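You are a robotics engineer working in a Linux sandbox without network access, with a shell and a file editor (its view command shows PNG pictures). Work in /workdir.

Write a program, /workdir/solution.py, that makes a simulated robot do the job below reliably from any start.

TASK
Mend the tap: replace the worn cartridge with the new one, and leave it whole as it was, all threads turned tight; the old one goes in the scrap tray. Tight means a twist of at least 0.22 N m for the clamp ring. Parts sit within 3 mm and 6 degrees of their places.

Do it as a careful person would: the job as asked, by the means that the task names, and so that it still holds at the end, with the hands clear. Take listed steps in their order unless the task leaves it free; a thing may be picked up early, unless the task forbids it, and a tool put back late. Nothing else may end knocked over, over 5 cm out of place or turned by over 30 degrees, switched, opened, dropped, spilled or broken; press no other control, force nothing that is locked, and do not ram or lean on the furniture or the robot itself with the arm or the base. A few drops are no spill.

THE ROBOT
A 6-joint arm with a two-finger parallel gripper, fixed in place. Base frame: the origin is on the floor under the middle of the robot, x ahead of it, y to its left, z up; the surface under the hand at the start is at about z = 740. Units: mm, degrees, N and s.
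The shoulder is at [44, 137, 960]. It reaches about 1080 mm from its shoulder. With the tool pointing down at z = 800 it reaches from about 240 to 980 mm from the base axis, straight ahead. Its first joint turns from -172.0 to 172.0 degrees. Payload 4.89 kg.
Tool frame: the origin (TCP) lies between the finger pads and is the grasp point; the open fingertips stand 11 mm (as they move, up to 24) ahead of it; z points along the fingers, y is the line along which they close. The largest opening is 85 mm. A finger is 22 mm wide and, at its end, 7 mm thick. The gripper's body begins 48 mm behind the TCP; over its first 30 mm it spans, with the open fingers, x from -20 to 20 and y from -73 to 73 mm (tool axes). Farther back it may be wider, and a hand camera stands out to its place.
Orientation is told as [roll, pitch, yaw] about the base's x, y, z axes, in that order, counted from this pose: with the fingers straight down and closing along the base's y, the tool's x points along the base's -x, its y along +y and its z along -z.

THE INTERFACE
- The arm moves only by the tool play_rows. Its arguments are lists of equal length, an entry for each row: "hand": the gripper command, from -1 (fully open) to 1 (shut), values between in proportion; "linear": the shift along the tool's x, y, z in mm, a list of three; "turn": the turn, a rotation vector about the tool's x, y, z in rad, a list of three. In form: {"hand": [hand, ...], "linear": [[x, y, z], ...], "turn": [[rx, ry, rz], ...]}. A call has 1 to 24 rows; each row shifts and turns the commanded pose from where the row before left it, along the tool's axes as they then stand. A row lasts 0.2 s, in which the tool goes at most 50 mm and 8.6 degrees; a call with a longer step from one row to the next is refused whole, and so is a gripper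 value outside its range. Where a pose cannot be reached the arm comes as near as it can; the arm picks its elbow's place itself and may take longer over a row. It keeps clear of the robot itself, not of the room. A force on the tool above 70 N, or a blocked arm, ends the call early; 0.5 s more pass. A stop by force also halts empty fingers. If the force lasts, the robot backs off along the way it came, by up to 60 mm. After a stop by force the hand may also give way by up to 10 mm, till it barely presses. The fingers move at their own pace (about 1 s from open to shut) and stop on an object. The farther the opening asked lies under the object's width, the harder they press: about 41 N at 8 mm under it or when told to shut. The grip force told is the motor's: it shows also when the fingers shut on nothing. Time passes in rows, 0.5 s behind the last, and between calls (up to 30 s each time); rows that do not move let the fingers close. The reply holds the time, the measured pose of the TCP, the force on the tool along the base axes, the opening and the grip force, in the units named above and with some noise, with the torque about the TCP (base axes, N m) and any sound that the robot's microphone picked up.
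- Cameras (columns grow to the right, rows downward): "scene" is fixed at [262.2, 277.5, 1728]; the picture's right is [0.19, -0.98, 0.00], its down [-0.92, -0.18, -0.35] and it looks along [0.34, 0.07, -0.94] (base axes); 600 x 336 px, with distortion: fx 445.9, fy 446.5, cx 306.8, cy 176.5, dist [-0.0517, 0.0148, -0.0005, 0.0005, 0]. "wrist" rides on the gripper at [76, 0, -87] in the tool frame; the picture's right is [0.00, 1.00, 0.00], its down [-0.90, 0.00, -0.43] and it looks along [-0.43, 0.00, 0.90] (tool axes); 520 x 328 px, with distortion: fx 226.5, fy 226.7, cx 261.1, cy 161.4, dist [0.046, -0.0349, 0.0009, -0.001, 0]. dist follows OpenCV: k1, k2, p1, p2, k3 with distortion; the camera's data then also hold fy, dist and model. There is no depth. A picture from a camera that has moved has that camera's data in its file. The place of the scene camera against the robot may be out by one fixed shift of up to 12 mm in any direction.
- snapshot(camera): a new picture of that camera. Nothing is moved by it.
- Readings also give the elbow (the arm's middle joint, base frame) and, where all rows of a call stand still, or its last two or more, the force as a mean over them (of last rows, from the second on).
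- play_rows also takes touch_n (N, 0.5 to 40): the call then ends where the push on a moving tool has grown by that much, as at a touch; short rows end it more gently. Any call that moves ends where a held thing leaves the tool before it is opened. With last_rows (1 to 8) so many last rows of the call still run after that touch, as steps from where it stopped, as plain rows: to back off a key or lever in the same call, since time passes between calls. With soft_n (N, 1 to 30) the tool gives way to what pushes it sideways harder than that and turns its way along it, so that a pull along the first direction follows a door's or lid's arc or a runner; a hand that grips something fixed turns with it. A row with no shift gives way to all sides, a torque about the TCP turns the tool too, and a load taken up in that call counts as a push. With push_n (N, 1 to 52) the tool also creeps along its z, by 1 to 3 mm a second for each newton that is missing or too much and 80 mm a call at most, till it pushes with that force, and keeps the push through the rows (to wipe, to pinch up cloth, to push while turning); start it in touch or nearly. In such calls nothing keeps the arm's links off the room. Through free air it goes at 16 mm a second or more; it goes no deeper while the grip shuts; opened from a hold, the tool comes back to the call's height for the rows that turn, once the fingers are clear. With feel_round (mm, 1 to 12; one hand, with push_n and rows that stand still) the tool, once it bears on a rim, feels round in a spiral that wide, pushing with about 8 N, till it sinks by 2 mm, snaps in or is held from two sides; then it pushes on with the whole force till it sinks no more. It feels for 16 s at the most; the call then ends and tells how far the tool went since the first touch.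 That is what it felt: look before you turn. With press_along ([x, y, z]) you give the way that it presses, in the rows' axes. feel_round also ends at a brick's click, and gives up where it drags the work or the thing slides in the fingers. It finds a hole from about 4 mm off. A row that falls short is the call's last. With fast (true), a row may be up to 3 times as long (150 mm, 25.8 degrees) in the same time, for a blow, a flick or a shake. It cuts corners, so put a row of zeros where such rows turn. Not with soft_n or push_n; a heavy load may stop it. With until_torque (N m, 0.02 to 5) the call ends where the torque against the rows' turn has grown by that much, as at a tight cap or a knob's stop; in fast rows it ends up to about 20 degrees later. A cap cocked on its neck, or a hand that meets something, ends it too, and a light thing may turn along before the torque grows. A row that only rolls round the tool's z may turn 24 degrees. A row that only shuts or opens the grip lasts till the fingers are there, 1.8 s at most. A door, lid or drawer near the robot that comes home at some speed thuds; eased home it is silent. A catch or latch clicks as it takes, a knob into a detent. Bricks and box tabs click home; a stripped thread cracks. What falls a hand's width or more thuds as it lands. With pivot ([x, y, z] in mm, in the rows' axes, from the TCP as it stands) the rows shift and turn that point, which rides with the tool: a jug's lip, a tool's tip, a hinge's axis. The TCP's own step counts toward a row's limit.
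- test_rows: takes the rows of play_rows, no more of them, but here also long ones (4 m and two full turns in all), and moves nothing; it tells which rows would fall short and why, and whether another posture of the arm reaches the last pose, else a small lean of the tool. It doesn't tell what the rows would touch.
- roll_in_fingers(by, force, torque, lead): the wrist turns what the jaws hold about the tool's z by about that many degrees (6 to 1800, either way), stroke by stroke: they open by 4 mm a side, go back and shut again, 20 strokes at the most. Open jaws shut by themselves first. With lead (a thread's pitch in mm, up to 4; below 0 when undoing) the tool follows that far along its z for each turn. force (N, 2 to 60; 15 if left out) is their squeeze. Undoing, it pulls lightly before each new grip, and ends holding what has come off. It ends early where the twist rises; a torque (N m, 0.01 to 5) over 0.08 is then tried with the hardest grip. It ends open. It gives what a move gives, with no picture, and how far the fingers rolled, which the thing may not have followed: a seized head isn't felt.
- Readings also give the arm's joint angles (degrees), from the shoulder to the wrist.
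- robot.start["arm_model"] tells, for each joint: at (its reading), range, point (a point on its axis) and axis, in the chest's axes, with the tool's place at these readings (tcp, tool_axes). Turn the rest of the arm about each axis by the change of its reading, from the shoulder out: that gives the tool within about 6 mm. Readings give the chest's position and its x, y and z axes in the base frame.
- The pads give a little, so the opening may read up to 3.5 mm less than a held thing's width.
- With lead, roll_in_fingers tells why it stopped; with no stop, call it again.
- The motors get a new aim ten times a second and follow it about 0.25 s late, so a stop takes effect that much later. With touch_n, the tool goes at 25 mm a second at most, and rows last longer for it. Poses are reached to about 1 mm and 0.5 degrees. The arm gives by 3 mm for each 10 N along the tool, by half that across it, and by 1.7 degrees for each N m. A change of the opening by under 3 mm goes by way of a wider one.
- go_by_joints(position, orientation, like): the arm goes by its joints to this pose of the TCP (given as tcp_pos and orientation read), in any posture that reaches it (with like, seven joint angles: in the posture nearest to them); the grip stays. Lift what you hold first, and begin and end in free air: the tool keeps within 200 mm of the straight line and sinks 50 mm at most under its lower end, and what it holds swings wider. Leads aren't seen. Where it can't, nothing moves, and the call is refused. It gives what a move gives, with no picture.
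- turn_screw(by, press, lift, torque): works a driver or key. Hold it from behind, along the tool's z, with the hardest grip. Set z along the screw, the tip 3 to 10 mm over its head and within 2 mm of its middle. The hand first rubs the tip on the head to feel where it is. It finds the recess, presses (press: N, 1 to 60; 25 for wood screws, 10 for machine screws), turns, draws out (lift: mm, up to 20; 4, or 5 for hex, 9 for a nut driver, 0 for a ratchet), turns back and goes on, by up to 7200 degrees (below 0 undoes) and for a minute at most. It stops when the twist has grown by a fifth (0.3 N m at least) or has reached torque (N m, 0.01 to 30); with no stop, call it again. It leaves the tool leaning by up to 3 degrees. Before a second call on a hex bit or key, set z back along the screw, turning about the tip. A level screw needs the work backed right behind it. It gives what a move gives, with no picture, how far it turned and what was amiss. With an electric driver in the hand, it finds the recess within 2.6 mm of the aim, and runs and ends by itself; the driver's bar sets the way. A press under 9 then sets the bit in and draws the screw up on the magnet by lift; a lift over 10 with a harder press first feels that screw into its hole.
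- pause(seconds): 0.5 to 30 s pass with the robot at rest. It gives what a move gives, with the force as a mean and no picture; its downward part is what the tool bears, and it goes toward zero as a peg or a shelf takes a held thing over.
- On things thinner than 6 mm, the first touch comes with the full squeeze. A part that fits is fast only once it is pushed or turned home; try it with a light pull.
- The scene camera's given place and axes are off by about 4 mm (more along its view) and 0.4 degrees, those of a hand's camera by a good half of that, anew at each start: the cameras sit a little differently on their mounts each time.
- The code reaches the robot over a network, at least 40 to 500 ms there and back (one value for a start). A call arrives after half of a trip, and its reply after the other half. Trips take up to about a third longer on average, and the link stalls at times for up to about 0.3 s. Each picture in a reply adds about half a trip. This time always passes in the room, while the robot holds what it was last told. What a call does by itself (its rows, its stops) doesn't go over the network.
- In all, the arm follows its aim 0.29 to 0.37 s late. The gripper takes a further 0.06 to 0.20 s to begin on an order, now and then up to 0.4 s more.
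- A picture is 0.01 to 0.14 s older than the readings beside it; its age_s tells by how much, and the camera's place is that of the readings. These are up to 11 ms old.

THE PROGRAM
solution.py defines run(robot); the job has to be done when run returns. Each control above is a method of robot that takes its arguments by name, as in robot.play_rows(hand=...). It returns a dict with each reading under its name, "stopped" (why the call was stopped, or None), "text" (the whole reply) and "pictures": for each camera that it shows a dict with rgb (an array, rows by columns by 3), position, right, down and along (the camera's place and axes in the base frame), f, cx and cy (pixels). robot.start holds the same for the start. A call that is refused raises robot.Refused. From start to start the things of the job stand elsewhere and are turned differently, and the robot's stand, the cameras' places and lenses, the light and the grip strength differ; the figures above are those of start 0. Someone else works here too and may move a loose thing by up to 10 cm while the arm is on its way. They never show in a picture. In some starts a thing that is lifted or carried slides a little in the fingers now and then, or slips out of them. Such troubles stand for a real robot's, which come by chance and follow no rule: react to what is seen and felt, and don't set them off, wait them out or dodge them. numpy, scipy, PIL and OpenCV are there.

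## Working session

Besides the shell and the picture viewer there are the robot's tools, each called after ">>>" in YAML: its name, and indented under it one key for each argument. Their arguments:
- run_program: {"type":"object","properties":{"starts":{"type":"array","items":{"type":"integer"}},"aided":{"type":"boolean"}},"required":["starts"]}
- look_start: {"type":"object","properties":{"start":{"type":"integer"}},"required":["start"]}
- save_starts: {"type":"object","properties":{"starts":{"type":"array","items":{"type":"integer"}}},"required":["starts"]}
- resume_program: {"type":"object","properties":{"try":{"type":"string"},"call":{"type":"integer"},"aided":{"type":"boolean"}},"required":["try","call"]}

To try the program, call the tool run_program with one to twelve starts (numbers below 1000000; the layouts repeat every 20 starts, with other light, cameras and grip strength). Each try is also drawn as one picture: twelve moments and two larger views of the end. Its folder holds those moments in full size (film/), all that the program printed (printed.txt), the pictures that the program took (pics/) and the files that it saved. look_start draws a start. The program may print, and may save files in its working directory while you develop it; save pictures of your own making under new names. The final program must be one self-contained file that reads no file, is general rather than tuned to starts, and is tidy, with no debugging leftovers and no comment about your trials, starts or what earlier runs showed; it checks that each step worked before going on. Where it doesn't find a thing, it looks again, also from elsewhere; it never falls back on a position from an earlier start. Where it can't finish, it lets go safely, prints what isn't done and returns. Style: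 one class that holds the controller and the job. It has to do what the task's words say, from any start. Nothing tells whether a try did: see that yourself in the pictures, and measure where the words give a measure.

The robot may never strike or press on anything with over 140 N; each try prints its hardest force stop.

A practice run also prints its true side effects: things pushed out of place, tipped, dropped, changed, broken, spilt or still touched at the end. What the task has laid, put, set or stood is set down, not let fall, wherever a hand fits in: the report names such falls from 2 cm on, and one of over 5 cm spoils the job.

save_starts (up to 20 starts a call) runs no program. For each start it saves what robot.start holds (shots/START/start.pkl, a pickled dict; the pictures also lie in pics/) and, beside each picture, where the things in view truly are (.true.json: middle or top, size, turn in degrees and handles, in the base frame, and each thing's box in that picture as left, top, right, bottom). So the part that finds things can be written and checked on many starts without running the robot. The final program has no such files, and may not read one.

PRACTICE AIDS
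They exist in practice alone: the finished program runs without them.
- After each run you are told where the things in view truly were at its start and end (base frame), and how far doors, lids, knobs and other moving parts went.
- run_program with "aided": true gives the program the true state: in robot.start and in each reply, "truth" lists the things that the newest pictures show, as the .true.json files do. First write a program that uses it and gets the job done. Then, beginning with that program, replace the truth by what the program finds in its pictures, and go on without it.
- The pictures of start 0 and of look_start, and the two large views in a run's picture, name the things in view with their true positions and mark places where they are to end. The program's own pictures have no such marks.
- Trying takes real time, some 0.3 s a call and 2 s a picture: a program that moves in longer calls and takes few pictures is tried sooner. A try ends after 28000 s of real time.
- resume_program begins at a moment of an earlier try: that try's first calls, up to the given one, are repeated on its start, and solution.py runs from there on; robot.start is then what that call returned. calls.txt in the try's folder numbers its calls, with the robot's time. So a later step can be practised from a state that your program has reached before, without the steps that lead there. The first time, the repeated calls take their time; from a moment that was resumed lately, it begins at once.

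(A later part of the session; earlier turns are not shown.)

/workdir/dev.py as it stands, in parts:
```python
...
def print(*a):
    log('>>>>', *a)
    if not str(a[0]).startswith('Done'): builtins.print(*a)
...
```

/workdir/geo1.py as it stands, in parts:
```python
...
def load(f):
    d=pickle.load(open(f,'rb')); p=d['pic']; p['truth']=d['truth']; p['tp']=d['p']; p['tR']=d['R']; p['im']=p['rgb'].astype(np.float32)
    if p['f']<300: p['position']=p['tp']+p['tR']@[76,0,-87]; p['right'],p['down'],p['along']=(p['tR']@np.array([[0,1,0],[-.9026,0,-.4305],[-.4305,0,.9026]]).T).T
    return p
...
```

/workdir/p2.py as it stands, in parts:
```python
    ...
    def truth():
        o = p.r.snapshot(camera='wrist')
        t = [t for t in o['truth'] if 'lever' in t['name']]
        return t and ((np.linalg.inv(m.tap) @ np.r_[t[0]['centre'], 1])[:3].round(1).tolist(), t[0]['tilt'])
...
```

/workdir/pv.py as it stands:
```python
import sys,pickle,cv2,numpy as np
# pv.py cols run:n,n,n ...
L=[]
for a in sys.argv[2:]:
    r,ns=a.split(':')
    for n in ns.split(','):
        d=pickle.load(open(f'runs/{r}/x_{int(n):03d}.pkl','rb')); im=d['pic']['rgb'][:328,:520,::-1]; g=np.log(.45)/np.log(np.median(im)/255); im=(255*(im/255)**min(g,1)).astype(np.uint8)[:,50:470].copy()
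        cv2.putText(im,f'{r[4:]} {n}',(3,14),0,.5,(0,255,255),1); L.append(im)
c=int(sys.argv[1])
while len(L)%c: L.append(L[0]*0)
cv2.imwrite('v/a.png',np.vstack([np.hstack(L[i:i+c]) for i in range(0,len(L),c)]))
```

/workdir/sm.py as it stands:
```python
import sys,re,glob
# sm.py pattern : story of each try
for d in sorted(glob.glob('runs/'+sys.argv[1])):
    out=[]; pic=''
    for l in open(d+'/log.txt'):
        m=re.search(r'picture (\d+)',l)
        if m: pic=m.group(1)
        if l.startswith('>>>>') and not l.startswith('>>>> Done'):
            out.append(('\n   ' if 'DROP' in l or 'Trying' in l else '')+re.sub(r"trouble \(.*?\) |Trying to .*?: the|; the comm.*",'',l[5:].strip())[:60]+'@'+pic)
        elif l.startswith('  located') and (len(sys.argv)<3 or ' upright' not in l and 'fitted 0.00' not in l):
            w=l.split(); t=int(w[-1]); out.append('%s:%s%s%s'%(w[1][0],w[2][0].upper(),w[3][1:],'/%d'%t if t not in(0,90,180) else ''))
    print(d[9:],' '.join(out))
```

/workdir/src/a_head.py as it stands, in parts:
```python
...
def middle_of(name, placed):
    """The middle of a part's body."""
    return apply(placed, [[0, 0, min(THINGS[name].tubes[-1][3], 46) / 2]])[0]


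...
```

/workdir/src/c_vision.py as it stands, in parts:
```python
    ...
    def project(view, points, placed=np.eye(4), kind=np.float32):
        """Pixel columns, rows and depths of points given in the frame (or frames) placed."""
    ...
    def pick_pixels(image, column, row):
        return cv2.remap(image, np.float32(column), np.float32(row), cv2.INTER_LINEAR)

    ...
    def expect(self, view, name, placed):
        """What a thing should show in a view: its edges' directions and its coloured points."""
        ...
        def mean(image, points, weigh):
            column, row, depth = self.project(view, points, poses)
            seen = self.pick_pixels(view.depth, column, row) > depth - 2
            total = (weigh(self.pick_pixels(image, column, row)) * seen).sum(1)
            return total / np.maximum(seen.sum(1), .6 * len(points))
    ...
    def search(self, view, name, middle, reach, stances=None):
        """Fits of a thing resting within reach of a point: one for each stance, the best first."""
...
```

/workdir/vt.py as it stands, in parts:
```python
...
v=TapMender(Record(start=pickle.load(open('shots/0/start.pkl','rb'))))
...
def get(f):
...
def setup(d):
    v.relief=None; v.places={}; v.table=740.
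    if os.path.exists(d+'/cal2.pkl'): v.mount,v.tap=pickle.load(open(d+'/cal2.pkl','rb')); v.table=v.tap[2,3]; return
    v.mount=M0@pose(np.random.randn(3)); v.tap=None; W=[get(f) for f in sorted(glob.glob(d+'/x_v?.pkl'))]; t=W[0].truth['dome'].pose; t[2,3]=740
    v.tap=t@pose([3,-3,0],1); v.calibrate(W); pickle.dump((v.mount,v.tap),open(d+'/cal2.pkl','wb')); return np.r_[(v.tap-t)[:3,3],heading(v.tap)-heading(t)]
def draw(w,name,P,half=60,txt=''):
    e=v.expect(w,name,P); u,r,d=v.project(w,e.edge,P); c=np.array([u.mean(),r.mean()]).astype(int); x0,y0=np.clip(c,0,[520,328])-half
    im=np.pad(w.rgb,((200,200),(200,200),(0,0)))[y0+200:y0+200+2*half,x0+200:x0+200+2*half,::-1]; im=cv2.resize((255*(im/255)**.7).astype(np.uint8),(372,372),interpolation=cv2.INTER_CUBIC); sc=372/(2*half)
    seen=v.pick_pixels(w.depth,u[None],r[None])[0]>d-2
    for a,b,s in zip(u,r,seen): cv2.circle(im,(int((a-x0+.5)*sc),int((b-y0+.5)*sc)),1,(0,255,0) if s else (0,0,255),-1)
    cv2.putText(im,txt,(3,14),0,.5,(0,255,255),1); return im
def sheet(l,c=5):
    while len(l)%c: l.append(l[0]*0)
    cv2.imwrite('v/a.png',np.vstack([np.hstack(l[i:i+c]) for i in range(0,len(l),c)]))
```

>>> run_program:
  starts: [80,81,83,85,88,89,92,94]
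  aided: true

```text
start 80: the program ran to its end; ended at 483 s after 352 calls; force stops 0; side effects: none; picture: runs/024_start80/film.png
truly, at the start (base frame, mm): new cartridge middle [598.0, 253.0, 773.0], turned -26.0 degrees; dome cover middle [580.0, 450.0, 837.0], turned -90.0 degrees; tap lever middle [546.0, 450.0, 874.0], turned -90.0 degrees; mixer scrap top [595.0, 140.0, 744.0], turned -90.0 degrees; scrap tray middle [595.0, 140.0, 755.0], turned -90.0 degrees
truly, at the end (base frame, mm): new cartridge middle [598.0, 253.0, 773.0], turned -26.0 degrees; clamp ring middle [411.0, 378.0, 752.0], turned 1.0 degrees; dome cover middle [436.0, 522.0, 756.0], turned -91.0 degrees; tap lever middle [473.0, 306.0, 753.0], turned -90.0 degrees; worn cartridge middle [510.0, 593.0, 758.0], turned 46.0 degrees; mixer scrap top [595.0, 140.0, 744.0], turned -90.0 degrees
Trying to put the worn cartridge in the scrap tray: the fingers met something on their way to the worn cartridge.
Trying to put the worn cartridge in the scrap tray: the worn cartridge is not between the fingers.
Trying to put the worn cartridge in the scrap tray: the worn cartridge is not between the fingers.
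Trying to put the worn cartridge in the scrap tray: the worn cartridge is not between the fingers.
Trying to put the worn cartridge in the scrap tray: the worn cartridge is not between the fingers.
Trying to put the worn cartridge in the scrap tray: the worn cartridge is not between the fingers.
Trying to put the worn cartridge in the scrap tray: the worn cartridge is not between the fingers.
Trying to put the worn cartridge in the scrap tray: the worn cartridge is not between the fingers.
Not done: put the worn cartridge in the scrap tray; fit the new cartridge; fit the clamp ring; fit the dome cover; fit the lever.

start 81: the program ran to its end; ended at 1052 s after 722 calls; force stops 0; side effects: none; picture: runs/024_start81/film.png
truly, at the start (base frame, mm): new cartridge middle [648.0, 247.0, 773.0], turned -122.0 degrees; dome cover middle [580.0, 350.0, 837.0], turned -90.0 degrees; tap lever middle [546.0, 350.0, 874.0], turned -90.0 degrees; mixer scrap top [645.0, 100.0, 744.0], turned -96.0 degrees
truly, at the end (base frame, mm): dome cover middle [580.0, 350.0, 837.0], turned -90.0 degrees; tap lever middle [547.0, 349.0, 874.0], turned -89.0 degrees; worn cartridge middle [508.0, 504.0, 758.0], turned 26.0 degrees; mixer scrap top [645.0, 100.0, 744.0], turned -96.0 degrees; tap leaflet middle [873.0, 397.0, 873.0], turned -95.0 degrees; scrap tray middle [645.0, 100.0, 755.0], turned -96.0 degrees
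Trying to fit the new cartridge: the new cartridge was not found.
Trying to fit the new cartridge: the new cartridge was not found.
Trying to fit the new cartridge: the new cartridge was not found.
Trying to fit the new cartridge: the new cartridge was not found.
The tap is mended.

start 83: the program ran to its end; ended at 577 s after 354 calls; force stops 0; side effects: none; picture: runs/024_start83/film.png
truly, at the start (base frame, mm): new cartridge middle [564.0, 349.0, 773.0], turned 18.0 degrees; dome cover middle [630.0, 500.0, 837.0], turned -90.0 degrees; tap lever middle [596.0, 500.0, 874.0], turned -90.0 degrees; mixer scrap top [725.0, 261.0, 744.0], turned -16.0 degrees
truly, at the end (base frame, mm): new cartridge middle [564.0, 349.0, 773.0], turned 18.0 degrees; clamp ring middle [560.0, 644.0, 752.0], turned 31.0 degrees; dome cover middle [485.0, 572.0, 756.0], turned -90.0 degrees; tap lever middle [452.0, 429.0, 753.0], turned -90.0 degrees; worn cartridge middle [425.0, 314.0, 758.0], turned -127.0 degrees; mixer scrap top [725.0, 261.0, 744.0], turned -16.0 degrees
Trying to put the worn cartridge in the scrap tray: the fingers met something on their way to the worn cartridge.
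Trying to put the worn cartridge in the scrap tray: the worn cartridge is not between the fingers.
Trying to put the worn cartridge in the scrap tray: the worn cartridge is not between the fingers.
Trying to put the worn cartridge in the scrap tray: the worn cartridge is not where it was seen.
Trying to put the worn cartridge in the scrap tray: the worn cartridge is not between the fingers.
Trying to put the worn cartridge in the scrap tray: the worn cartridge is not where it was seen.
Trying to put the worn cartridge in the scrap tray: the worn cartridge is not between the fingers.
Trying to put the worn cartridge in the scrap tray: the worn cartridge is not between the fingers.
Not done: put the worn cartridge in the scrap tray; fit the new cartridge; fit the clamp ring; fit the dome cover; fit the lever.

start 85: the program ran to its end; ended at 525 s after 400 calls; force stops 0; side effects: none; picture: runs/024_start85/film.png
truly, at the start (base frame, mm): new cartridge middle [115.0, 575.0, 773.0], turned 94.0 degrees; dome cover middle [198.0, 693.0, 837.0], turned -45.0 degrees; tap lever middle [174.0, 669.0, 874.0], turned -45.0 degrees; mixer scrap top [371.0, 716.0, 744.0], turned 150.0 degrees
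truly, at the end (base frame, mm): new cartridge middle [115.0, 575.0, 773.0], turned 94.0 degrees; clamp ring middle [63.0, 761.0, 752.0], turned 15.0 degrees; dome cover middle [266.0, 557.0, 756.0], turned -45.0 degrees; tap lever middle [23.0, 619.0, 753.0], turned -45.0 degrees; worn cartridge middle [385.0, 562.0, 758.0], turned -162.0 degrees; mixer scrap top [371.0, 716.0, 744.0], turned 150.0 degrees; scrap tray middle [371.0, 716.0, 755.0], turned 150.0 degrees; tap leaflet middle [483.0, 860.0, 873.0], turned -45.0 degrees
Trying to put the worn cartridge in the scrap tray: the worn cartridge slipped out of the fingers.
Trying to put the worn cartridge in the scrap tray: the worn cartridge is not between the fingers.
Trying to put the worn cartridge in the scrap tray: the worn cartridge is not between the fingers.
Trying to put the worn cartridge in the scrap tray: the worn cartridge is not between the fingers.
Trying to put the worn cartridge in the scrap tray: the worn cartridge is not between the fingers.
Trying to put the worn cartridge in the scrap tray: the worn cartridge is not between the fingers.
Trying to put the worn cartridge in the scrap tray: the worn cartridge is not between the fingers.
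Trying to put the worn cartridge in the scrap tray: the worn cartridge is not where it was seen.
Not done: put the worn cartridge in the scrap tray; fit the new cartridge; fit the clamp ring; fit the dome cover; fit the lever.

start 88: the program ran to its end; ended at 933 s after 571 calls; force stops 0; side effects: none; picture: runs/024_start88/film.png
truly, at the start (base frame, mm): new cartridge middle [556.0, 271.0, 773.0], turned -38.0 degrees; dome cover middle [580.0, 450.0, 837.0], turned -90.0 degrees; tap lever middle [546.0, 450.0, 874.0], turned -90.0 degrees; mixer scrap top [706.0, 312.0, 744.0], turned 177.0 degrees
truly, at the end (base frame, mm): dome cover middle [580.0, 450.0, 837.0], turned -90.0 degrees; tap lever middle [546.0, 450.0, 874.0], turned -90.0 degrees; worn cartridge middle [708.0, 310.0, 761.0], turned -180.0 degrees; mixer scrap top [706.0, 312.0, 744.0], turned 177.0 degrees; scrap tray middle [706.0, 312.0, 755.0], turned 177.0 degrees; tap leaflet middle [914.0, 440.0, 873.0], turned -86.0 degrees
The tap is mended.

start 89: the program ran to its end; ended at 1048 s after 741 calls; force stops 0; side effects: none; picture: runs/024_start89/film.png
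truly, at the start (base frame, mm): new cartridge middle [541.0, 387.0, 773.0], turned 81.0 degrees; dome cover middle [630.0, 450.0, 837.0], turned -90.0 degrees; tap lever middle [596.0, 450.0, 874.0], turned -90.0 degrees; mixer scrap top [645.0, 140.0, 744.0], turned -90.0 degrees; scrap tray middle [645.0, 140.0, 755.0], turned -90.0 degrees
truly, at the end (base frame, mm): dome cover middle [630.0, 450.0, 837.0], turned -92.0 degrees; tap lever middle [597.0, 450.0, 874.0], turned -89.0 degrees; worn cartridge middle [643.0, 143.0, 762.0], turned 90.0 degrees; mixer scrap top [645.0, 140.0, 744.0], turned -90.0 degrees; tap leaflet middle [873.0, 525.0, 873.0], turned -78.0 degrees
Trying to take off the lever: the lever slipped out of the fingers.
Trying to fit the new cartridge: the new cartridge slipped out of the fingers.
Trying to fit the new cartridge: the new cartridge slipped out of the fingers.
Trying to fit the clamp ring: the clamp ring slipped out of the fingers.
The tap is mended.

start 92: the program ran to its end; ended at 1046 s after 740 calls; force stops 1, the hardest at 70 N; side effects: none; picture: runs/024_start92/film.png
truly, at the start (base frame, mm): new cartridge middle [524.0, -362.0, 773.0], turned 27.0 degrees; dome cover middle [580.0, -150.0, 837.0], turned -90.0 degrees; tap lever middle [546.0, -150.0, 874.0], turned -90.0 degrees; mixer scrap top [677.0, -405.0, 744.0], turned -179.0 degrees
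truly, at the end (base frame, mm): dome cover middle [580.0, -150.0, 837.0], turned -96.0 degrees; tap lever middle [547.0, -150.0, 874.0], turned -91.0 degrees; worn cartridge middle [682.0, -409.0, 762.0], turned -180.0 degrees; mixer scrap top [677.0, -405.0, 744.0], turned -179.0 degrees; tap leaflet middle [823.0, -92.0, 873.0], turned -86.0 degrees; scrap tray middle [677.0, -405.0, 755.0], turned -179.0 degrees
Trying to fit the new cartridge: the new cartridge slipped out of the fingers.
Trying to fit the clamp ring: the clamp ring slipped out of the fingers.
Trying to fit the clamp ring: the clamp ring does not go home.
Trying to fit the dome cover: the dome cover is not where it was seen.
The tap is mended.

start 94: the program ran to its end; ended at 937 s after 656 calls; force stops 0; side effects: mixer scrap was pushed out of place; picture: runs/024_start94/film.png
truly, at the start (base frame, mm): new cartridge middle [790.0, 219.0, 773.0], turned 0.0 degrees; dome cover middle [630.0, 450.0, 837.0], turned -90.0 degrees; tap lever middle [596.0, 450.0, 874.0], turned -90.0 degrees; mixer scrap top [646.0, 207.0, 744.0], turned -45.0 degrees; scrap tray middle [646.0, 207.0, 755.0], turned -45.0 degrees
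truly, at the end (base frame, mm): dome cover middle [630.0, 450.0, 837.0], turned -90.0 degrees; tap lever middle [597.0, 450.0, 874.0], turned -91.0 degrees; worn cartridge middle [651.0, 125.0, 762.0], turned 150.0 degrees; mixer scrap top [650.0, 130.0, 744.0], turned -32.0 degrees; tap leaflet middle [949.0, 498.0, 873.0], turned -82.0 degrees
Trying to take off the lever: the lever slipped out of the fingers.
The tap is mended.
```

```bash
cd /workdir && python sm.py '024_*' | sed -E 's/ t:U\.[0-9]+//g; s/worn cartridge/W/g; s/the fingers//g' | cut -c1-330; sed -n '/DROPPED worn/,$p' runs/024_start94/log.txt | grep -vE 'File|raise|\^|search|self\.' | sed -E "s/\('(new ca|dome c|clamp |tap le)'[^)]*\),? ?//g" | sed -n '/located worn/,/Done: put/p' | cut -c1-190 | head -50
```

```text
start80 l:F.00 l:U.74 d:F.00 d:U.76 r:F.00 r:U.90 w:F.00 
   DROPPED worn@19 w:U.58/3 
    fingers met something on their way to the W.@30 w:U.66 
    W is not between .@33 w:U.62 
    W is not between .@36 w:U.63 
    W is not between .@39 w:U.65 
    W is not between .@42 w:U.64 
    W is not between .@45 w:U.63 
    W is not between .@48 w:U.63 
    W is not between .@51 Not done: put the W in the scrap tray; fit the @51
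start81 l:F.00 l:U.73 d:F.00 d:U.78 r:F.00 r:U.91 w:F.00 
   DROPPED worn@19 w:U.79 w:U.82 
    new cartridge was not found.@40 
    new cartridge was not found.@48 
    new cartridge was not found.@56 
    new cartridge was not found.@63 n:U.76 
   DROPPED new@72 n:L.70 n:U.79 r:U.91 
   DROPPED ring@87 r:O.89 r:L.83 r:U.91 d:U.79 l:U.71 The tap is mended.@112
start83 l:F.00 l:U.74 d:F.00 d:U.78 r:F.00 r:U.90 w:F.00 
   DROPPED worn@19 w:U.60/4 
    fingers met something on their way to the W.@30 w:U.65 
    W is not between .@33 w:U.63 
    W is not between .@36 w:U.65 
    W is not where it was seen.@39 w:U.65 
    W is not between .@42 w:U.65 
    W is not where it was seen.@45 w:U.65 
    W is not between .@48 w:U.64 
    W is not between .@51 Not done: put the W in the scrap tray; fit the @51
start85 l:F.00 l:U.72 d:F.00 d:U.76 r:F.00 r:U.91 w:F.00 
   DROPPED worn@19 w:L.56 
    W slipped out of .@29 w:U.53 
    W is not between .@44 w:U.63 
    W is not between .@47 w:U.64 
    W is not between .@50 w:U.63 
    W is not between .@53 w:U.63 
    W is not between .@56 w:U.63 
    W is not between .@59 w:U.64 
    W is not where it was seen.@62 Not done: put the W in the scrap tray; fit the @62
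start88 l:F.00 l:U.71 d:F.00 d:U.79 r:F.00 r:U.89 w:F.00 
   DROPPED worn@19 w:L.52 w:L.72 n:U.73 
   DROPPED new@35 n:L.74 n:U.78 r:U.90 
   DROPPED ring@50 r:O.87 r:L.82 r:U.92 d:U.78 l:U.71 The tap is mended.@75
start89 l:F.00 
    lever slipped out of .@13 l:O.73 l:O.72 l:U.71 d:F.00 d:U.80 r:F.00 r:U.90 w:F.00 
   DROPPED worn@32 w:L.52 w:L.65 n:U.77 
    new cartridge slipped out of .@48 n:U.75 
    new cartridge slipped out of .@57 n:U.74 r:U.90 
   DROPPED ring@70 r:O.86 r:L.82 r:U.88 
    clamp ring slipped out of .@85 r:U.93 d:U.79 l:U.75 The tap is mended.@104
start92 l:F.00 l:U.73 d:F.00 d:U.83 r:F.00 r:U.92 w:F.00 
   DROPPED worn@19 w:L.54 w:L.76 n:U.72 
   DROPPED new@35 n:L.72 
    new cartridge slipped out of .@44 n:L.74 n:U.74 r:U.92 
   DROPPED ring@59 r:O.85 r:L.84 
    clamp ring slipped out of .@72 r:U.91 
    clamp ring does not go home.@82 r:F.73 r:U.92 d:U.83 
    dome cover is not where it was seen.@90 d:U.82 l:U.72 The tap is mended.@105
start94 l:F.00 
    lever slipped out of .@13 l:O.70 l:O.67 l:U.71 d:F.00 d:U.80 r:F.00 r:U.91 w:F.00 
   DROPPED worn@32 w:L.52 w:L.64 n:U.73 
   DROPPED new@55 n:L.68 n:U.71 r:U.91 
   DROPPED ring@70 r:L.82 r:U.91 d:U.79 l:U.77 The tap is mended.@91
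  located worn lying 0.52 [-126.7  161.9   17.3] yaw 164.9 tilt 90
    choose after 1 room 40 [-162.6  197.4   66.1] [-44.6 -30.   -0. ] (60, 0) 34.6
      #322 20  t 469.0 [-163.1  196.4  189.4] [0.3, -30.1, -44.8] F [-0.3, -0.4, 0.0] Tz 0.03 w 48.3 0.1 
      #323 6  t 470.9 [-162.1  198.2   66. ] [0.1, -30.0, -44.6] F [-0.1, 0.8, 0.0] Tz 0.01 w 48.3 0.0 
      #324 picture 49 wrist [('worn c', [-149.9, 186.2, 17.5], 46.0, 90)]
     refine worn 1  0.73 [-127.5  162.9   17.3] yaw 164.9 tilt 90 px 1.3
      #325 9 {'touch_n': 7} t 473.8 [-146.4  183.    27.4] [0.1, -30.0, -44.7] F [-0.3, -0.9, 0.6] Tz 0.01 w 48.3 0.1 
      #326 1  t 475.6 [-146.5  183.1   27.6] [0.1, -30.0, -44.7] F [-0.3, -0.5, 0.7] Tz -0.02 w 34.6 22.7 
      #327 5  t 477.3 [-146.3  182.9   52.3] [0.1, -30.0, -44.7] F [0.1, 0.0, -1.3] Tz -0.02 w 34.6 23.2 
      #330 8  t 479.8 [-146.9  183.1  190. ] [0.1, -30.0, -44.7] F [0.5, 1.2, -0.3] Tz 0.02 w 34.6 22.2 
      #332 21  t 484.7 [  20.8 -320.8  189.9] [0.0, -0.1, -0.2] F [-0.2, -0.1, -1.1] Tz 0.01 w 34.6 21.9 
      #333 picture 50 wrist [('worn c', [11.8, -320.9, 182.5], 99.0, 62)]
   confirm tray upright 0.77 [  21.4 -319.6    0. ] yaw 147.4 tilt 0
    choose after 36 room 14 [  20.8 -319.3   30.6] [ 60. -30.   0.]  
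      #336 10  t 488.5 [  20.6 -319.2   82.7] [-0.1, 0.0, 59.9] F [-0.1, 0.3, -0.4] Tz -0.02 w 34.6 21.9 
      #337 4  t 489.9 [  20.4 -319.5   75.5] [0.0, -30.2, 60.0] F [-0.8, 0.1, -1.0] Tz 0.02 w 34.6 21.9 
      #338 19 {'touch_n': 4} t 493.1 [  20.7 -319.9   31.8] [0.0, -30.1, 59.9] F [-1.8, -0.8, 1.0] Tz 0.01 w 34.6 22.7 ['stopped in row 13: TOUCH']
      #339 1  t 494.0 [  20.7 -319.9   31.9] [0.1, -30.1, 59.9] F [-0.1, 0.3, 0.8] Tz -0.01 w 34.6 22.0 
      #340 1  t 495.2 [  20.7 -319.9   31.9] [0.0, -30.1, 59.9] F [-0.9, 0.0, 0.8] Tz 0.01 w 50.5 0.1 
      #341 6  t 497.1 [   9.3 -339.2   71.6] [0.1, -30.1, 59.9] F [0.2, -0.2, -0.9] Tz -0.03 w 50.5 0.2 
  locate tray
      #344 6  t 499.1 [   8.6 -339.1  190.1] [0.0, -30.1, 59.9] F [0.6, -0.4, -0.2] Tz -0.01 w 50.5 0.1 
      #346 9  t 501.6 [  20.6 -319.7  189.9] [-0.4, 0.1, 0.1] F [-0.2, -0.6, 0.4] Tz -0.02 w 50.5 0.0 
      #347 picture 51 wrist [('worn c', [20.8, -324.9, 21.5], 150.0, 90)]
   confirm tray upright 0.81 [  20.6 -319.5    0. ] yaw 147.2 tilt 0
  located tray upright 0.81 [  20.6 -319.5    0. ] yaw 147.2 tilt 0
  locate worn
   inspect worn other 0.00 [  34.6 -295.9   21.6] yaw 19.0 tilt 90
      #350 4  t 503.6 [  34.4 -295.7  189.8] [0.1, -0.1, 0.2] F [0.4, -0.1, 0.5] Tz 0.04 w 50.5 0.0 
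      #351 picture 52 wrist [('worn c', [20.8, -324.9, 21.5], 150.0, 90)]
      #354 14  t 508.4 [  36.4 -295.4  189.7] [0.3, -0.2, 110.1] F [0.4, -0.4, 0.1] Tz -0.01 w 50.5 0.0 
      #355 picture 53 wrist [('worn c', [20.8, -324.9, 21.5], 150.0, 90)]
     refine worn 2  0.64 [  36.7 -296.1   21.3] yaw -101.6 tilt 90 px 0.3
     refine worn 2  0.64 [  35.9 -296.    20.9] yaw 163.0 tilt 88 px 0.4
     refine worn 2  0.40 [  25.1 -312.4    4. ] yaw 6.5 tilt 0 px 2.6
     refine worn 2  0.47 [  29.2 -314.4   -5. ] yaw -8.7 tilt 4 px 1.6
     refine worn 2  0.64 [  36.8 -296.2   21.3] yaw -103.8 tilt 90 px 0.1
     refine worn 2  0.65 [  36.2 -296.4   19.4] yaw -173.5 tilt 87 px 0.4
     refine worn 2  0.40 [  24.9 -312.     4. ] yaw -27.7 tilt 0 px 11.8
     refine worn 2  0.45 [  29.1 -313.4   -8. ] yaw 1.1 tilt 2 px 12.3
   -> lying 0.64 [  36.7 -296.1   21.3] yaw -101.6 tilt 90
  located worn lying 0.64 [  36.7 -296.1   21.3] yaw -101.6 tilt 90
>>>> Done: put the worn cartridge in the scrap tray.
```

```bash
cd /workdir && grep -E "tray|DROPPED" runs/024_start94/log.txt | grep -v search | cut -c1-150 | head -20; sed -n '/located worn fitted/,/located worn lying/p' runs/024_start94/log.txt | grep -vE 'File|raise|\^|search|self\.|refine' | sed -E "s/\('(new ca|dome c|clamp |tap le)'[^)]*\),? ?//g" | cut -c1-170 | head -70
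```

```text
  tap [630.  449.9 740.5] 0.033222126605994017 {'tray': 'upright 0.93 [  15.9 -242.     0. ] yaw 135.1 tilt 0', 'new': 'upright 0.64 [ 158.7 -231.3   
>>>> DROPPED worn
  locate tray
   confirm tray None
   inspect tray upright 0.85 [  20.5 -320.1    0. ] yaw 148.9 tilt 0
     refine tray 2  0.85 [  20.8 -319.3    0. ] yaw 147.6 tilt 0 px 0.3
     refine tray 2  0.91 [  21.2 -319.    -6. ] yaw 147.7 tilt 2 px 1.3
     refine tray 2  0.85 [  20.8 -319.4    0. ] yaw 147.6 tilt 0 px 0.4
     refine tray 2  0.91 [  21.5 -318.9   -6.9] yaw 148.3 tilt 1 px 0.8
  located tray upright 0.85 [  20.8 -319.3    0. ] yaw 147.6 tilt 0
   confirm tray upright 0.77 [  21.4 -319.6    0. ] yaw 147.4 tilt 0
  locate tray
   confirm tray upright 0.81 [  20.6 -319.5    0. ] yaw 147.2 tilt 0
  located tray upright 0.81 [  20.6 -319.5    0. ] yaw 147.2 tilt 0
>>>> Done: put the worn cartridge in the scrap tray.
>>>> DROPPED new
>>>> DROPPED ring
  located worn fitted 0.00 [-0.  0. 68.] yaw -0.0 tilt 0
      #232 7  t 364.7 [  0.3   0.4 190. ] [0.0, 0.2, 0.3] F [-0.7, -0.6, 1.0] Tz -0.03 w 64.0 0.2 
      #233 picture 32 wrist [('worn c', [-0.0, 0.1, 100.5], -90.0, 0)]
      #234 3  t 366.2 [  1.2   0.2 180. ] [0.0, 0.2, 0.3] F [-0.4, -0.6, 0.1] Tz -0.01 w 43.7 0.0 
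      #235 10 {'touch_n': 7} t 368.9 [  0.3   0.4 129.3] [0.0, 0.3, -0.2] F [0.6, -0.3, 0.3] Tz 0.02 w 43.7 0.0 
      #236 1  t 370.7 [  0.3   0.5 129.4] [0.0, 0.2, -0.2] F [-0.6, 1.0, 0.6] Tz 0.01 w 23.9 10.8 
      #237 1  t 371.7 [  0.3   0.5 129.4] [0.0, 0.2, -0.2] F [0.5, -1.2, 0.6] Tz 0.0 w 23.9 22.5 
      #238 3  t 373.0 [ -0.1  -0.5 136.1] [-0.1, -0.3, 0.3] F [-0.6, -0.1, -0.2] Tz 0.02 w 23.9 22.0 
      #239 1  t 374.4 [ -0.2  -0.5 135.8] [-0.1, -0.2, 0.3] F [-0.6, -0.6, 0.0] Tz -0.01 w 23.9 10.0 
      #240 6  t 376.2 [ -0.5  -0.5 165.5] [-0.1, -0.2, 0.3] F [-0.6, -0.5, -1.4] Tz 0.0 w 23.9 9.5 
      test: short would fall short: row 2, 3, 4 (row 2: joint 3 at its end (1 is at the shoulder); short by 14.0 mm and 8.0 degrees; another posture of the ar
      test: short would fall short: row 2, 3, 4 (row 2: joint 3 at its end (1 is at the shoulder); short by 50.0 mm and 26.0 degrees; another posture of the a
      #245 4  t 378.1 [ -0.2  -0.1 190.3] [-0.1, -0.2, 0.3] F [-0.5, 1.3, 0.0] Tz 0.01 w 23.9 9.8 
      #247 20  t 382.8 [-167.6  192.3  190. ] [0.0, 0.1, 136.8] F [-0.3, -0.1, 0.9] Tz 0.03 w 23.9 9.7 
      #248 1  t 383.8 [-167.5  192.2  189.8] [0.1, 0.1, 137.3] F [-0.1, 0.0, -0.6] Tz -0.01 w 23.9 22.2 
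      #249 11  t 386.7 [-167.8  192.5   47.5] [0.4, 70.7, 137.8] F [-0.3, -0.1, -1.4] Tz -0.01 w 23.9 21.9 
      #250 1  t 388.3 [-167.5  192.4   47.5] [-0.1, 70.9, 137.3] F [0.6, 0.1, -0.1] Tz 0.0 w 80.2 0.0 
      #251 8  t 390.6 [-167.6  192.5   47.6] [-0.1, 70.9, 137.3] F [-0.1, 0.2, -0.5] Tz 0.03 w 80.2 0.0 
      #253 7  t 392.7 [-168.8  193.   189.6] [-0.1, 70.9, 137.3] F [-0.8, -0.2, -0.5] Tz 0.02 w 80.2 0.1 
>>>> DROPPED worn
  locate tray
      #255 9  t 395.2 [-168.   192.9  190.1] [-0.1, 0.1, 137.3] F [-0.1, 0.4, 0.0] Tz -0.01 w 80.2 0.0 
      #257 21  t 400.1 [  14.3 -242.3  190.7] [-0.1, -0.3, 0.1] F [1.1, -0.3, -0.3] Tz -0.01 w 80.2 0.1 
      #258 picture 33 wrist []
   confirm tray None
      #261 10  t 403.2 [ -0.   -0.4 340. ] [0.0, 0.2, -0.3] F [-1.0, 0.7, 0.5] Tz -0.01 w 85.1 0.0 
      #262 picture 34 wrist [('worn c', [-149.9, 186.2, 17.5], 46.0, 90)]
      #265 8  t 406.0 [ -20.1 -220.9  340. ] [0.1, 0.2, -0.3] F [0.4, -0.2, 0.0] Tz 0.0 w 85.1 0.1 
      #266 picture 35 wrist [('worn c', [-149.9, 186.2, 17.5], 46.0, 90)]
      #269 9  t 408.9 [-250.4 -130.1  340. ] [-0.1, -0.2, 0.1] F [-0.2, -0.5, -0.1] Tz 0.02 w 85.1 0.0 
      #270 picture 36 wrist [('worn c', [-149.9, 186.2, 17.5], 46.0, 90)]
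      #273 9  t 411.8 [-250.9  129.7  339.3] [-0.1, -0.2, 0.1] F [0.1, -0.6, 0.0] Tz 0.01 w 85.1 0.1 
      #274 picture 37 wrist [('worn c', [-149.9, 186.2, 17.5], 46.0, 90)]
      test: short would fall short: row 1 (row 1: joint 3 at its end (1 is at the shoulder); short by 25.0 mm and 0.0 degrees; no clear posture reaches the la
      #278 8  t 414.5 [-43.7 193.9 339.7] [-0.1, -0.2, 0.1] F [-0.4, -0.5, -1.0] Tz -0.02 w 85.1 0.0 
      #279 picture 38 wrist [('worn c', [-149.9, 186.2, 17.5], 46.0, 90)]
   inspect tray upright 0.85 [  20.5 -320.1    0. ] yaw 148.9 tilt 0
      #282 15  t 420.3 [  19.3 -320.   189.8] [-0.1, 0.1, 0.2] F [0.3, 0.9, 1.7] Tz 0.01 w 85.1 0.1 
      #283 picture 39 wrist []
      #286 14  t 424.6 [  20.6 -319.1  189.6] [0.1, 0.1, 110.4] F [-0.2, 0.1, -0.4] Tz 0.03 w 85.1 0.0 
      #287 picture 40 wrist []
   -> upright 0.85 [  20.8 -319.3    0. ] yaw 147.6 tilt 0
  located tray upright 0.85 [  20.8 -319.3    0. ] yaw 147.6 tilt 0
  locate worn
      #290 17  t 429.9 [  0.5  -0.2 190.2] [-0.1, 0.1, -0.2] F [-0.2, 0.3, -0.4] Tz 0.01 w 85.1 0.0 
      #291 picture 41 wrist [('worn c', [-149.9, 186.2, 17.5], 46.0, 90)]
   on_tap worn fitted 0.00 [-0.   0.  50.2] yaw -0.0 tilt 0
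      #293 7  t 432.4 [  0.3  -0.1 339.5] [-0.1, 0.1, -0.1] F [0.0, 0.5, 0.2] Tz -0.02 w 85.1 0.0 
      #294 picture 42 wrist [('worn c', [-149.9, 186.2, 17.5], 46.0, 90)]
      #297 8  t 435.0 [ -20.2 -219.2  339.1] [-0.1, 0.1, -0.1] F [-0.4, -0.3, 0.2] Tz 0.01 w 85.1 0.1 
      #298 picture 43 wrist [('worn c', [-149.9, 186.2, 17.5], 46.0, 90)]
      #301 9  t 438.1 [-249.5 -129.8  339.9] [-0.1, 0.1, -0.1] F [-0.2, 0.1, 0.3] Tz 0.01 w 85.1 0.1 
      #302 picture 44 wrist [('worn c', [-149.9, 186.2, 17.5], 46.0, 90)]
      #305 9  t 440.9 [-250.2  129.4  340.1] [-0.1, 0.1, -0.1] F [0.3, 0.0, -1.0] Tz -0.01 w 85.1 0.0 
      #306 picture 45 wrist [('worn c', [-149.9, 186.2, 17.5], 46.0, 90)]
      test: short would fall short: row 1 (row 1: joint 3 at its end (1 is at the shoulder); short by 24.0 mm and 0.0 degrees; no clear posture reaches the la
      #310 8  t 443.7 [-43.8 194.  340.5] [0.0, 0.1, 0.4] F [0.2, 0.4, 0.1] Tz 0.03 w 85.1 0.1 
      #311 picture 46 wrist [('worn c', [-149.9, 186.2, 17.5], 46.0, 90)]
   inspect worn lying 0.74 [-126.3  161.7   17.3] yaw 151.9 tilt 90
      #314 7  t 456.4 [-126.3  161.7  190.4] [0.0, 0.0, 0.4] F [-0.4, 0.4, -1.2] Tz -0.01 w 85.1 0.1 
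      #315 picture 47 wrist [('worn c', [-149.9, 186.2, 17.5], 46.0, 90)]
      #318 14  t 461.4 [-127.5  161.9  190.2] [0.1, 0.0, 110.2] F [0.5, 0.2, -0.8] Tz 0.03 w 85.1 0.0 
      #319 picture 48 wrist [('worn c', [-149.9, 186.2, 17.5], 46.0, 90)]
   -> lying 0.52 [-126.7  161.9   17.3] yaw 164.9 tilt 90
  located worn lying 0.52 [-126.7  161.9   17.3] yaw 164.9 tilt 90
```

```bash
cd /workdir && python pv.py 4 024_start80:22,28,29,30 024_start81:27,28,29,30 024_start94:35,36,41,50
```

```text
(no output)
```

View /workdir/v/a.png

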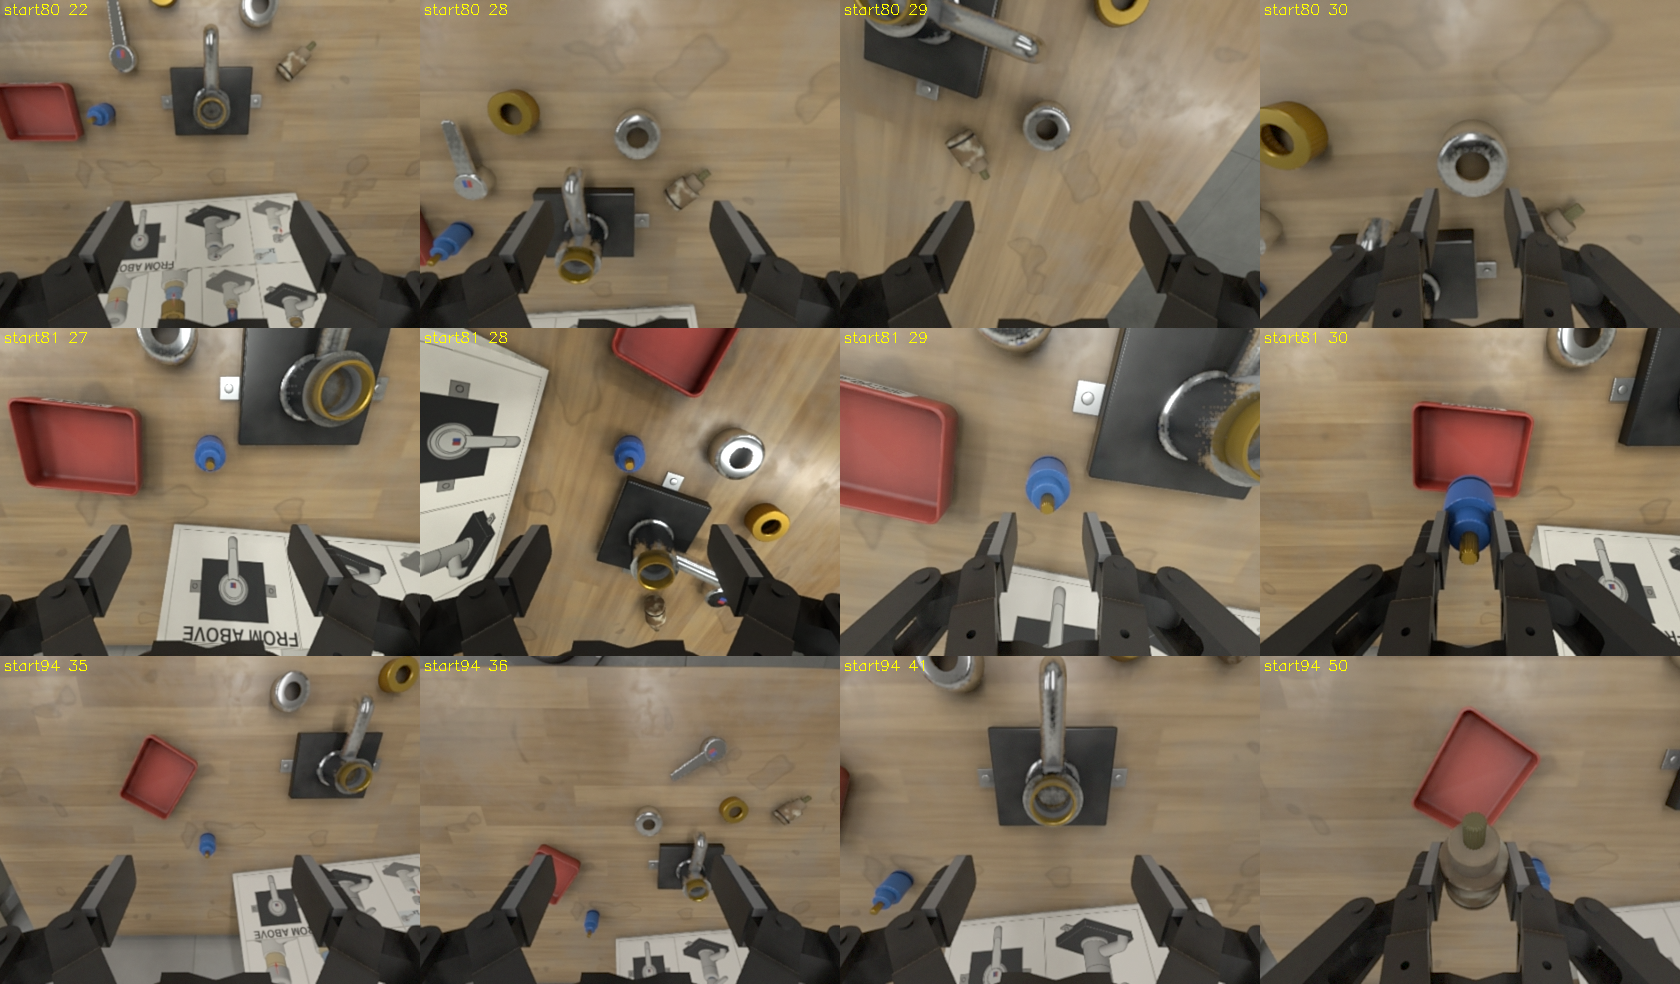

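```bash
cd /workdir && ls runs/024_start94 | grep -v x_ ; cat > t.py <<'E'
import pickle,glob,numpy as np,sys
for d in sorted(glob.glob('runs/0[12]*')):
    last=None; out=[]
    fs=sorted(glob.glob(d+'/x_[0-9][0-9][0-9].pkl'))
    for f in fs:
        try: t=pickle.load(open(f,'rb'))['truth'] or []
        except Exception: continue
        for e in t:
            if e['name']=='scrap tray':
                c=np.array(e['centre'])
                if last is not None and np.linalg.norm(c-last[1])>8: out.append((last[0],f[-7:-4],(c-last[1]).round().tolist()))
                last=(f[-7:-4],c)
    if out: print(d,out)
E
python t.py
```

```text
cal2.pkl
calls.txt
film
film.png
log.txt
map.pkl
pics
printed.txt
solution.py
runs/024_start94 [('013', '014', [4.0, -77.0, 0.0])]
```

```bash
cd /workdir && sed -n '/picture 12 /,/picture 15 /p' runs/024_start94/log.txt | grep -vE 'File|raise|\^|search|self\.|refine|doubt' | sed -E "s/\('(new ca|dome c|clamp |worn c)'[^)]*\),? ?//g" | cut -c1-190; cat runs/024_start94/printed.txt; python pv.py 3 024_start94:13,14,15
```

```text
      #43 picture 12 wrist [('tap le', [-34.0, 0.1, 133.5], -90.0, 0)]
  tap [630.  449.9 740.5] 0.033222126605994017 {'tray': 'upright 0.93 [  15.9 -242.     0. ] yaw 135.1 tilt 0', 'new': 'upright 0.64 [ 158.7 -231.3    0. ] yaw -0.0 tilt 0'}
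>>>> Done: look over the table.
  locate lever
  located lever fitted 0.00 [ -0.   0. 121.] yaw -0.0 tilt 0
      #46 9  t 51.6 [  0.1   0.4 190.2] [0.1, 0.0, 0.4] F [0.6, 0.0, -0.2] Tz 0.01 w 85.4 0.2 
      #47 picture 13 wrist [('tap le', [-34.0, 0.1, 133.5], -90.0, 0)]
      #48 1  t 53.5 [  0.3   0.4 194.3] [0.1, 0.0, -0.1] F [0.2, -0.3, -0.8] Tz -0.01 w 62.5 0.0 
      #49 11 {'touch_n': 7} t 56.3 [ -0.6   0.4 143.6] [0.0, 0.0, -0.1] F [-0.5, 0.2, -0.2] Tz -0.01 w 62.5 0.0 
      #50 1  t 58.1 [ -0.7   0.3 143.6] [0.0, 0.0, -0.1] F [-0.5, -0.5, -0.1] Tz 0.0 w 42.0 11.3 
      #51 1  t 59.2 [ -0.7   0.3 143.7] [0.0, 0.0, -0.1] F [0.5, 0.5, -0.5] Tz 0.02 w 42.0 22.5 
      #52 3  t 60.4 [ -0.    0.1 150. ] [0.0, 0.0, -0.1] F [-0.5, 0.5, -0.4] Tz -0.03 w 42.0 22.7 ['heard: pop']
      #53 1  t 61.9 [ -0.    0.1 149.6] [0.0, 0.0, -0.1] F [0.5, -0.5, -2.2] Tz -0.02 w 42.0 11.4 
      #54 6  t 63.7 [  0.8  -0.2 179.7] [0.0, 0.0, -0.1] F [-0.9, -0.6, -0.6] Tz -0.01 w 42.0 11.8 
    choose after 1 room 24 [-144.   -72.    22.6] [-0.1  0.   0. ]  
      #57 3  t 65.2 [ -0.    0.2 189.5] [0.0, 0.0, -0.1] F [-0.6, 0.2, -1.5] Tz 0.01 w 42.0 12.1 
      #59 9  t 67.5 [-132.8  -68.3  190.2] [0.2, -0.1, -0.1] F [-0.6, -0.3, 0.6] Tz 0.0 w 38.2 0.0 ['heard: thud', 'stopped in row 8: the held thing left the tool']
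>>>> Trying to take off the lever: the lever slipped out of the fingers.
)
RuntimeError: the lever slipped out of the fingers

      #60 1  t 68.3 [-132.6  -68.3  189.4] [0.2, 0.0, -0.1] F [0.3, -0.1, -0.4] Tz -0.01 w 38.2 0.1 
      #61 1  t 69.5 [-132.6  -68.2  189.4] [0.2, 0.0, -0.1] F [-0.5, -0.6, 0.1] Tz 0.0 w 54.4 0.0 
      #62 6  t 71.4 [-133.   -68.3  234.1] [0.2, 0.0, -0.1] F [0.1, 1.2, 0.6] Tz -0.04 w 54.4 0.0 
  locate lever
      #65 7  t 73.6 [ -0.3  -0.9 190. ] [0.2, 0.0, -0.1] F [0.0, 0.9, 0.9] Tz -0.04 w 54.4 0.1 
      #66 picture 14 wrist [('tap le', [-25.2, -222.9, 12.5], 148.0, 180), ]
   on_tap lever fitted 0.43 [-27.7   2.2 135. ] yaw 68.8 tilt 91
      #68 7  t 80.7 [ -0.5   0.1 340.1] [0.2, 0.0, -0.1] F [0.1, -0.2, 0.5] Tz -0.02 w 85.1 0.0 
      #69 picture 15 wrist [('tap le', [-25.2, -222.9, 12.5], 148.0, 180), ]
Trying to take off the lever: the lever slipped out of the fingers.
The tap is mended.
```

View /workdir/v/a.png

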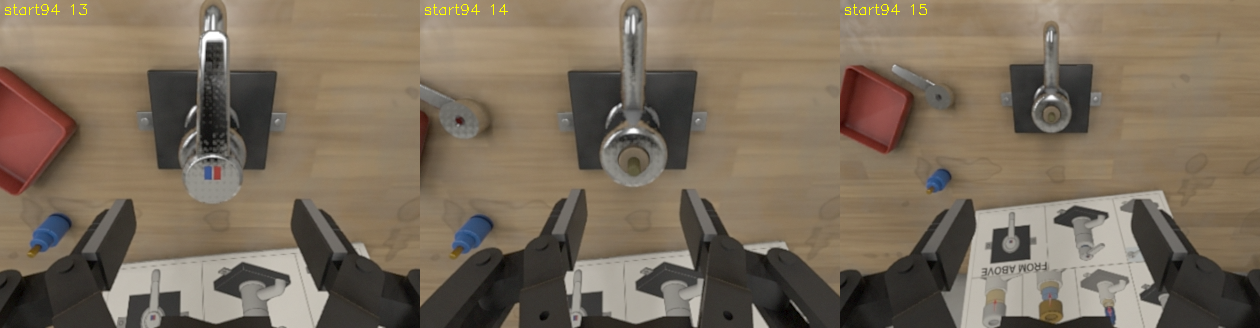

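```bash
cd /workdir && cat > t.py <<'E'
exec(open('vt.py').read())
L=[]
for d,ns in (('94',(47,48)),('88',(27,28)),('92',(27,28)),('85',(27,28)),('89',(40,41))):
    d='runs/024_start'+d; setup(d); v.bare,v.relief,pl=pickle.load(open(d+'/map.pkl','rb'))
    for n in ns:
        w=get(d+'/x_%03d.pkl'%n); t=w.truth.get('worn')
        if t is None: continue
        c=np.r_[t.centre[:2],v.table]
        f=v.search(w,'worn',c,40); print(d,n,[(x.stance,round(x.score,2)) for x in f], middle_of('worn',f[0].pose)-t.centre)
        e=v.expect(w,'worn',f[0].pose); u,r,_=v.project(w,e.patches['odd'][None],f[0].pose)
        s=v.pick_pixels(w.smooth,u,r)[0]; print('  cool',np.percentile(s[:,2]-s[:,0],[10,50,90]),'pale',np.percentile(s[:,1]-s[:,0],[10,50,90]),'green',np.percentile(s[:,1],[10,50,90]),{k:round(float(v.pick_pixels(m,u,r).mean()),2) for k,m in w.colours.items()})
        L.append(draw(w,'worn',f[0].pose,40,'%s %d %.2f'%(d[-2:],n,f[0].score)))
sheet(L,5)
E
python t.py
```

```text
runs/024_start94 47 [('lying', 0.47), ('upright', 0.41)] [ 6.02 -8.17 -0.19]
  cool [-0.08  0.06  0.16] pale [-0.04  0.03  0.1 ] green [-0.8  -0.34  0.01] {'blue': 0.0, 'red': 0.0, 'brass': 0.0, 'grey': 0.05, 'dark': 0.06, 'odd': 0.73, 'wood': 0.82}
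runs/024_start94 48 [('lying', 0.59), ('upright', 0.4)] [ 7.6  -7.78 -0.19]
  cool [-0.06  0.01  0.17] pale [-0.03  0.02  0.1 ] green [-0.77 -0.29 -0.06] {'blue': 0.0, 'red': 0.0, 'brass': 0.0, 'grey': 0.04, 'dark': 0.02, 'odd': 0.74, 'wood': 0.85}
runs/024_start88 27 [('lying', 0.49), ('upright', 0.42)] [-4.35  9.83 -0.28]
  cool [-0.07  0.06  0.22] pale [-0.03  0.03  0.11] green [-0.62 -0.33  0.09] {'blue': 0.0, 'red': 0.0, 'brass': 0.0, 'grey': 0.12, 'dark': 0.09, 'odd': 0.7, 'wood': 0.78}
runs/024_start88 28 [('lying', 0.57), ('upright', 0.42)] [-2.9   9.6  -0.28]
  cool [-0.07  0.05  0.24] pale [-0.02  0.05  0.13] green [-0.82 -0.35  0.15] {'blue': 0.0, 'red': 0.0, 'brass': 0.0, 'grey': 0.13, 'dark': 0.09, 'odd': 0.76, 'wood': 0.69}
runs/024_start92 27 [('lying', 0.53), ('upright', 0.36)] [ 1.94  9.4  -0.14]
  cool [-0.13 -0.03  0.13] pale [-0.05  0.04  0.1 ] green [-0.95 -0.38 -0.1 ] {'blue': 0.0, 'red': 0.0, 'brass': 0.0, 'grey': 0.03, 'dark': 0.03, 'odd': 0.63, 'wood': 0.82}
runs/024_start92 28 [('lying', 0.66), ('upright', 0.47)] [ 3.61 10.79 -0.14]
  cool [-0.17 -0.01  0.08] pale [-0.05  0.03  0.08] green [-0.89 -0.36 -0.17] {'blue': 0.0, 'red': 0.0, 'brass': 0.0, 'grey': 0.0, 'dark': 0.01, 'odd': 0.76, 'wood': 0.84}
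runs/024_start85 27 [('lying', 0.53), ('upright', 0.34)] [-10.34   4.33   0.18]
  cool [-0.11 -0.02  0.15] pale [-0.05  0.01  0.1 ] green [-0.66 -0.33  0.07] {'blue': 0.0, 'red': 0.0, 'brass': 0.0, 'grey': 0.04, 'dark': 0.04, 'odd': 0.66, 'wood': 0.86}
runs/024_start85 28 [('lying', 0.62), ('upright', 0.36)] [-9.81  3.32  0.18]
  cool [-0.09 -0.02  0.17] pale [-0.05  0.02  0.09] green [-0.84 -0.42  0.  ] {'blue': 0.0, 'red': 0.0, 'brass': 0.0, 'grey': 0.04, 'dark': 0.04, 'odd': 0.76, 'wood': 0.75}
runs/024_start89 40 [('lying', 0.5), ('upright', 0.37)] [ 4.02 -8.5  -0.24]
  cool [-0.08 -0.    0.19] pale [-0.03  0.04  0.12] green [-0.81 -0.23  0.09] {'blue': 0.0, 'red': 0.0, 'brass': 0.0, 'grey': 0.07, 'dark': 0.05, 'odd': 0.7, 'wood': 0.77}
runs/024_start89 41 [('lying', 0.63), ('upright', 0.42)] [ 5.39 -9.9  -0.24]
  cool [-0.06  0.03  0.2 ] pale [-0.02  0.04  0.11] green [-0.64 -0.24  0.06] {'blue': 0.0, 'red': 0.0, 'brass': 0.0, 'grey': 0.09, 'dark': 0.04, 'odd': 0.77, 'wood': 0.81}
```

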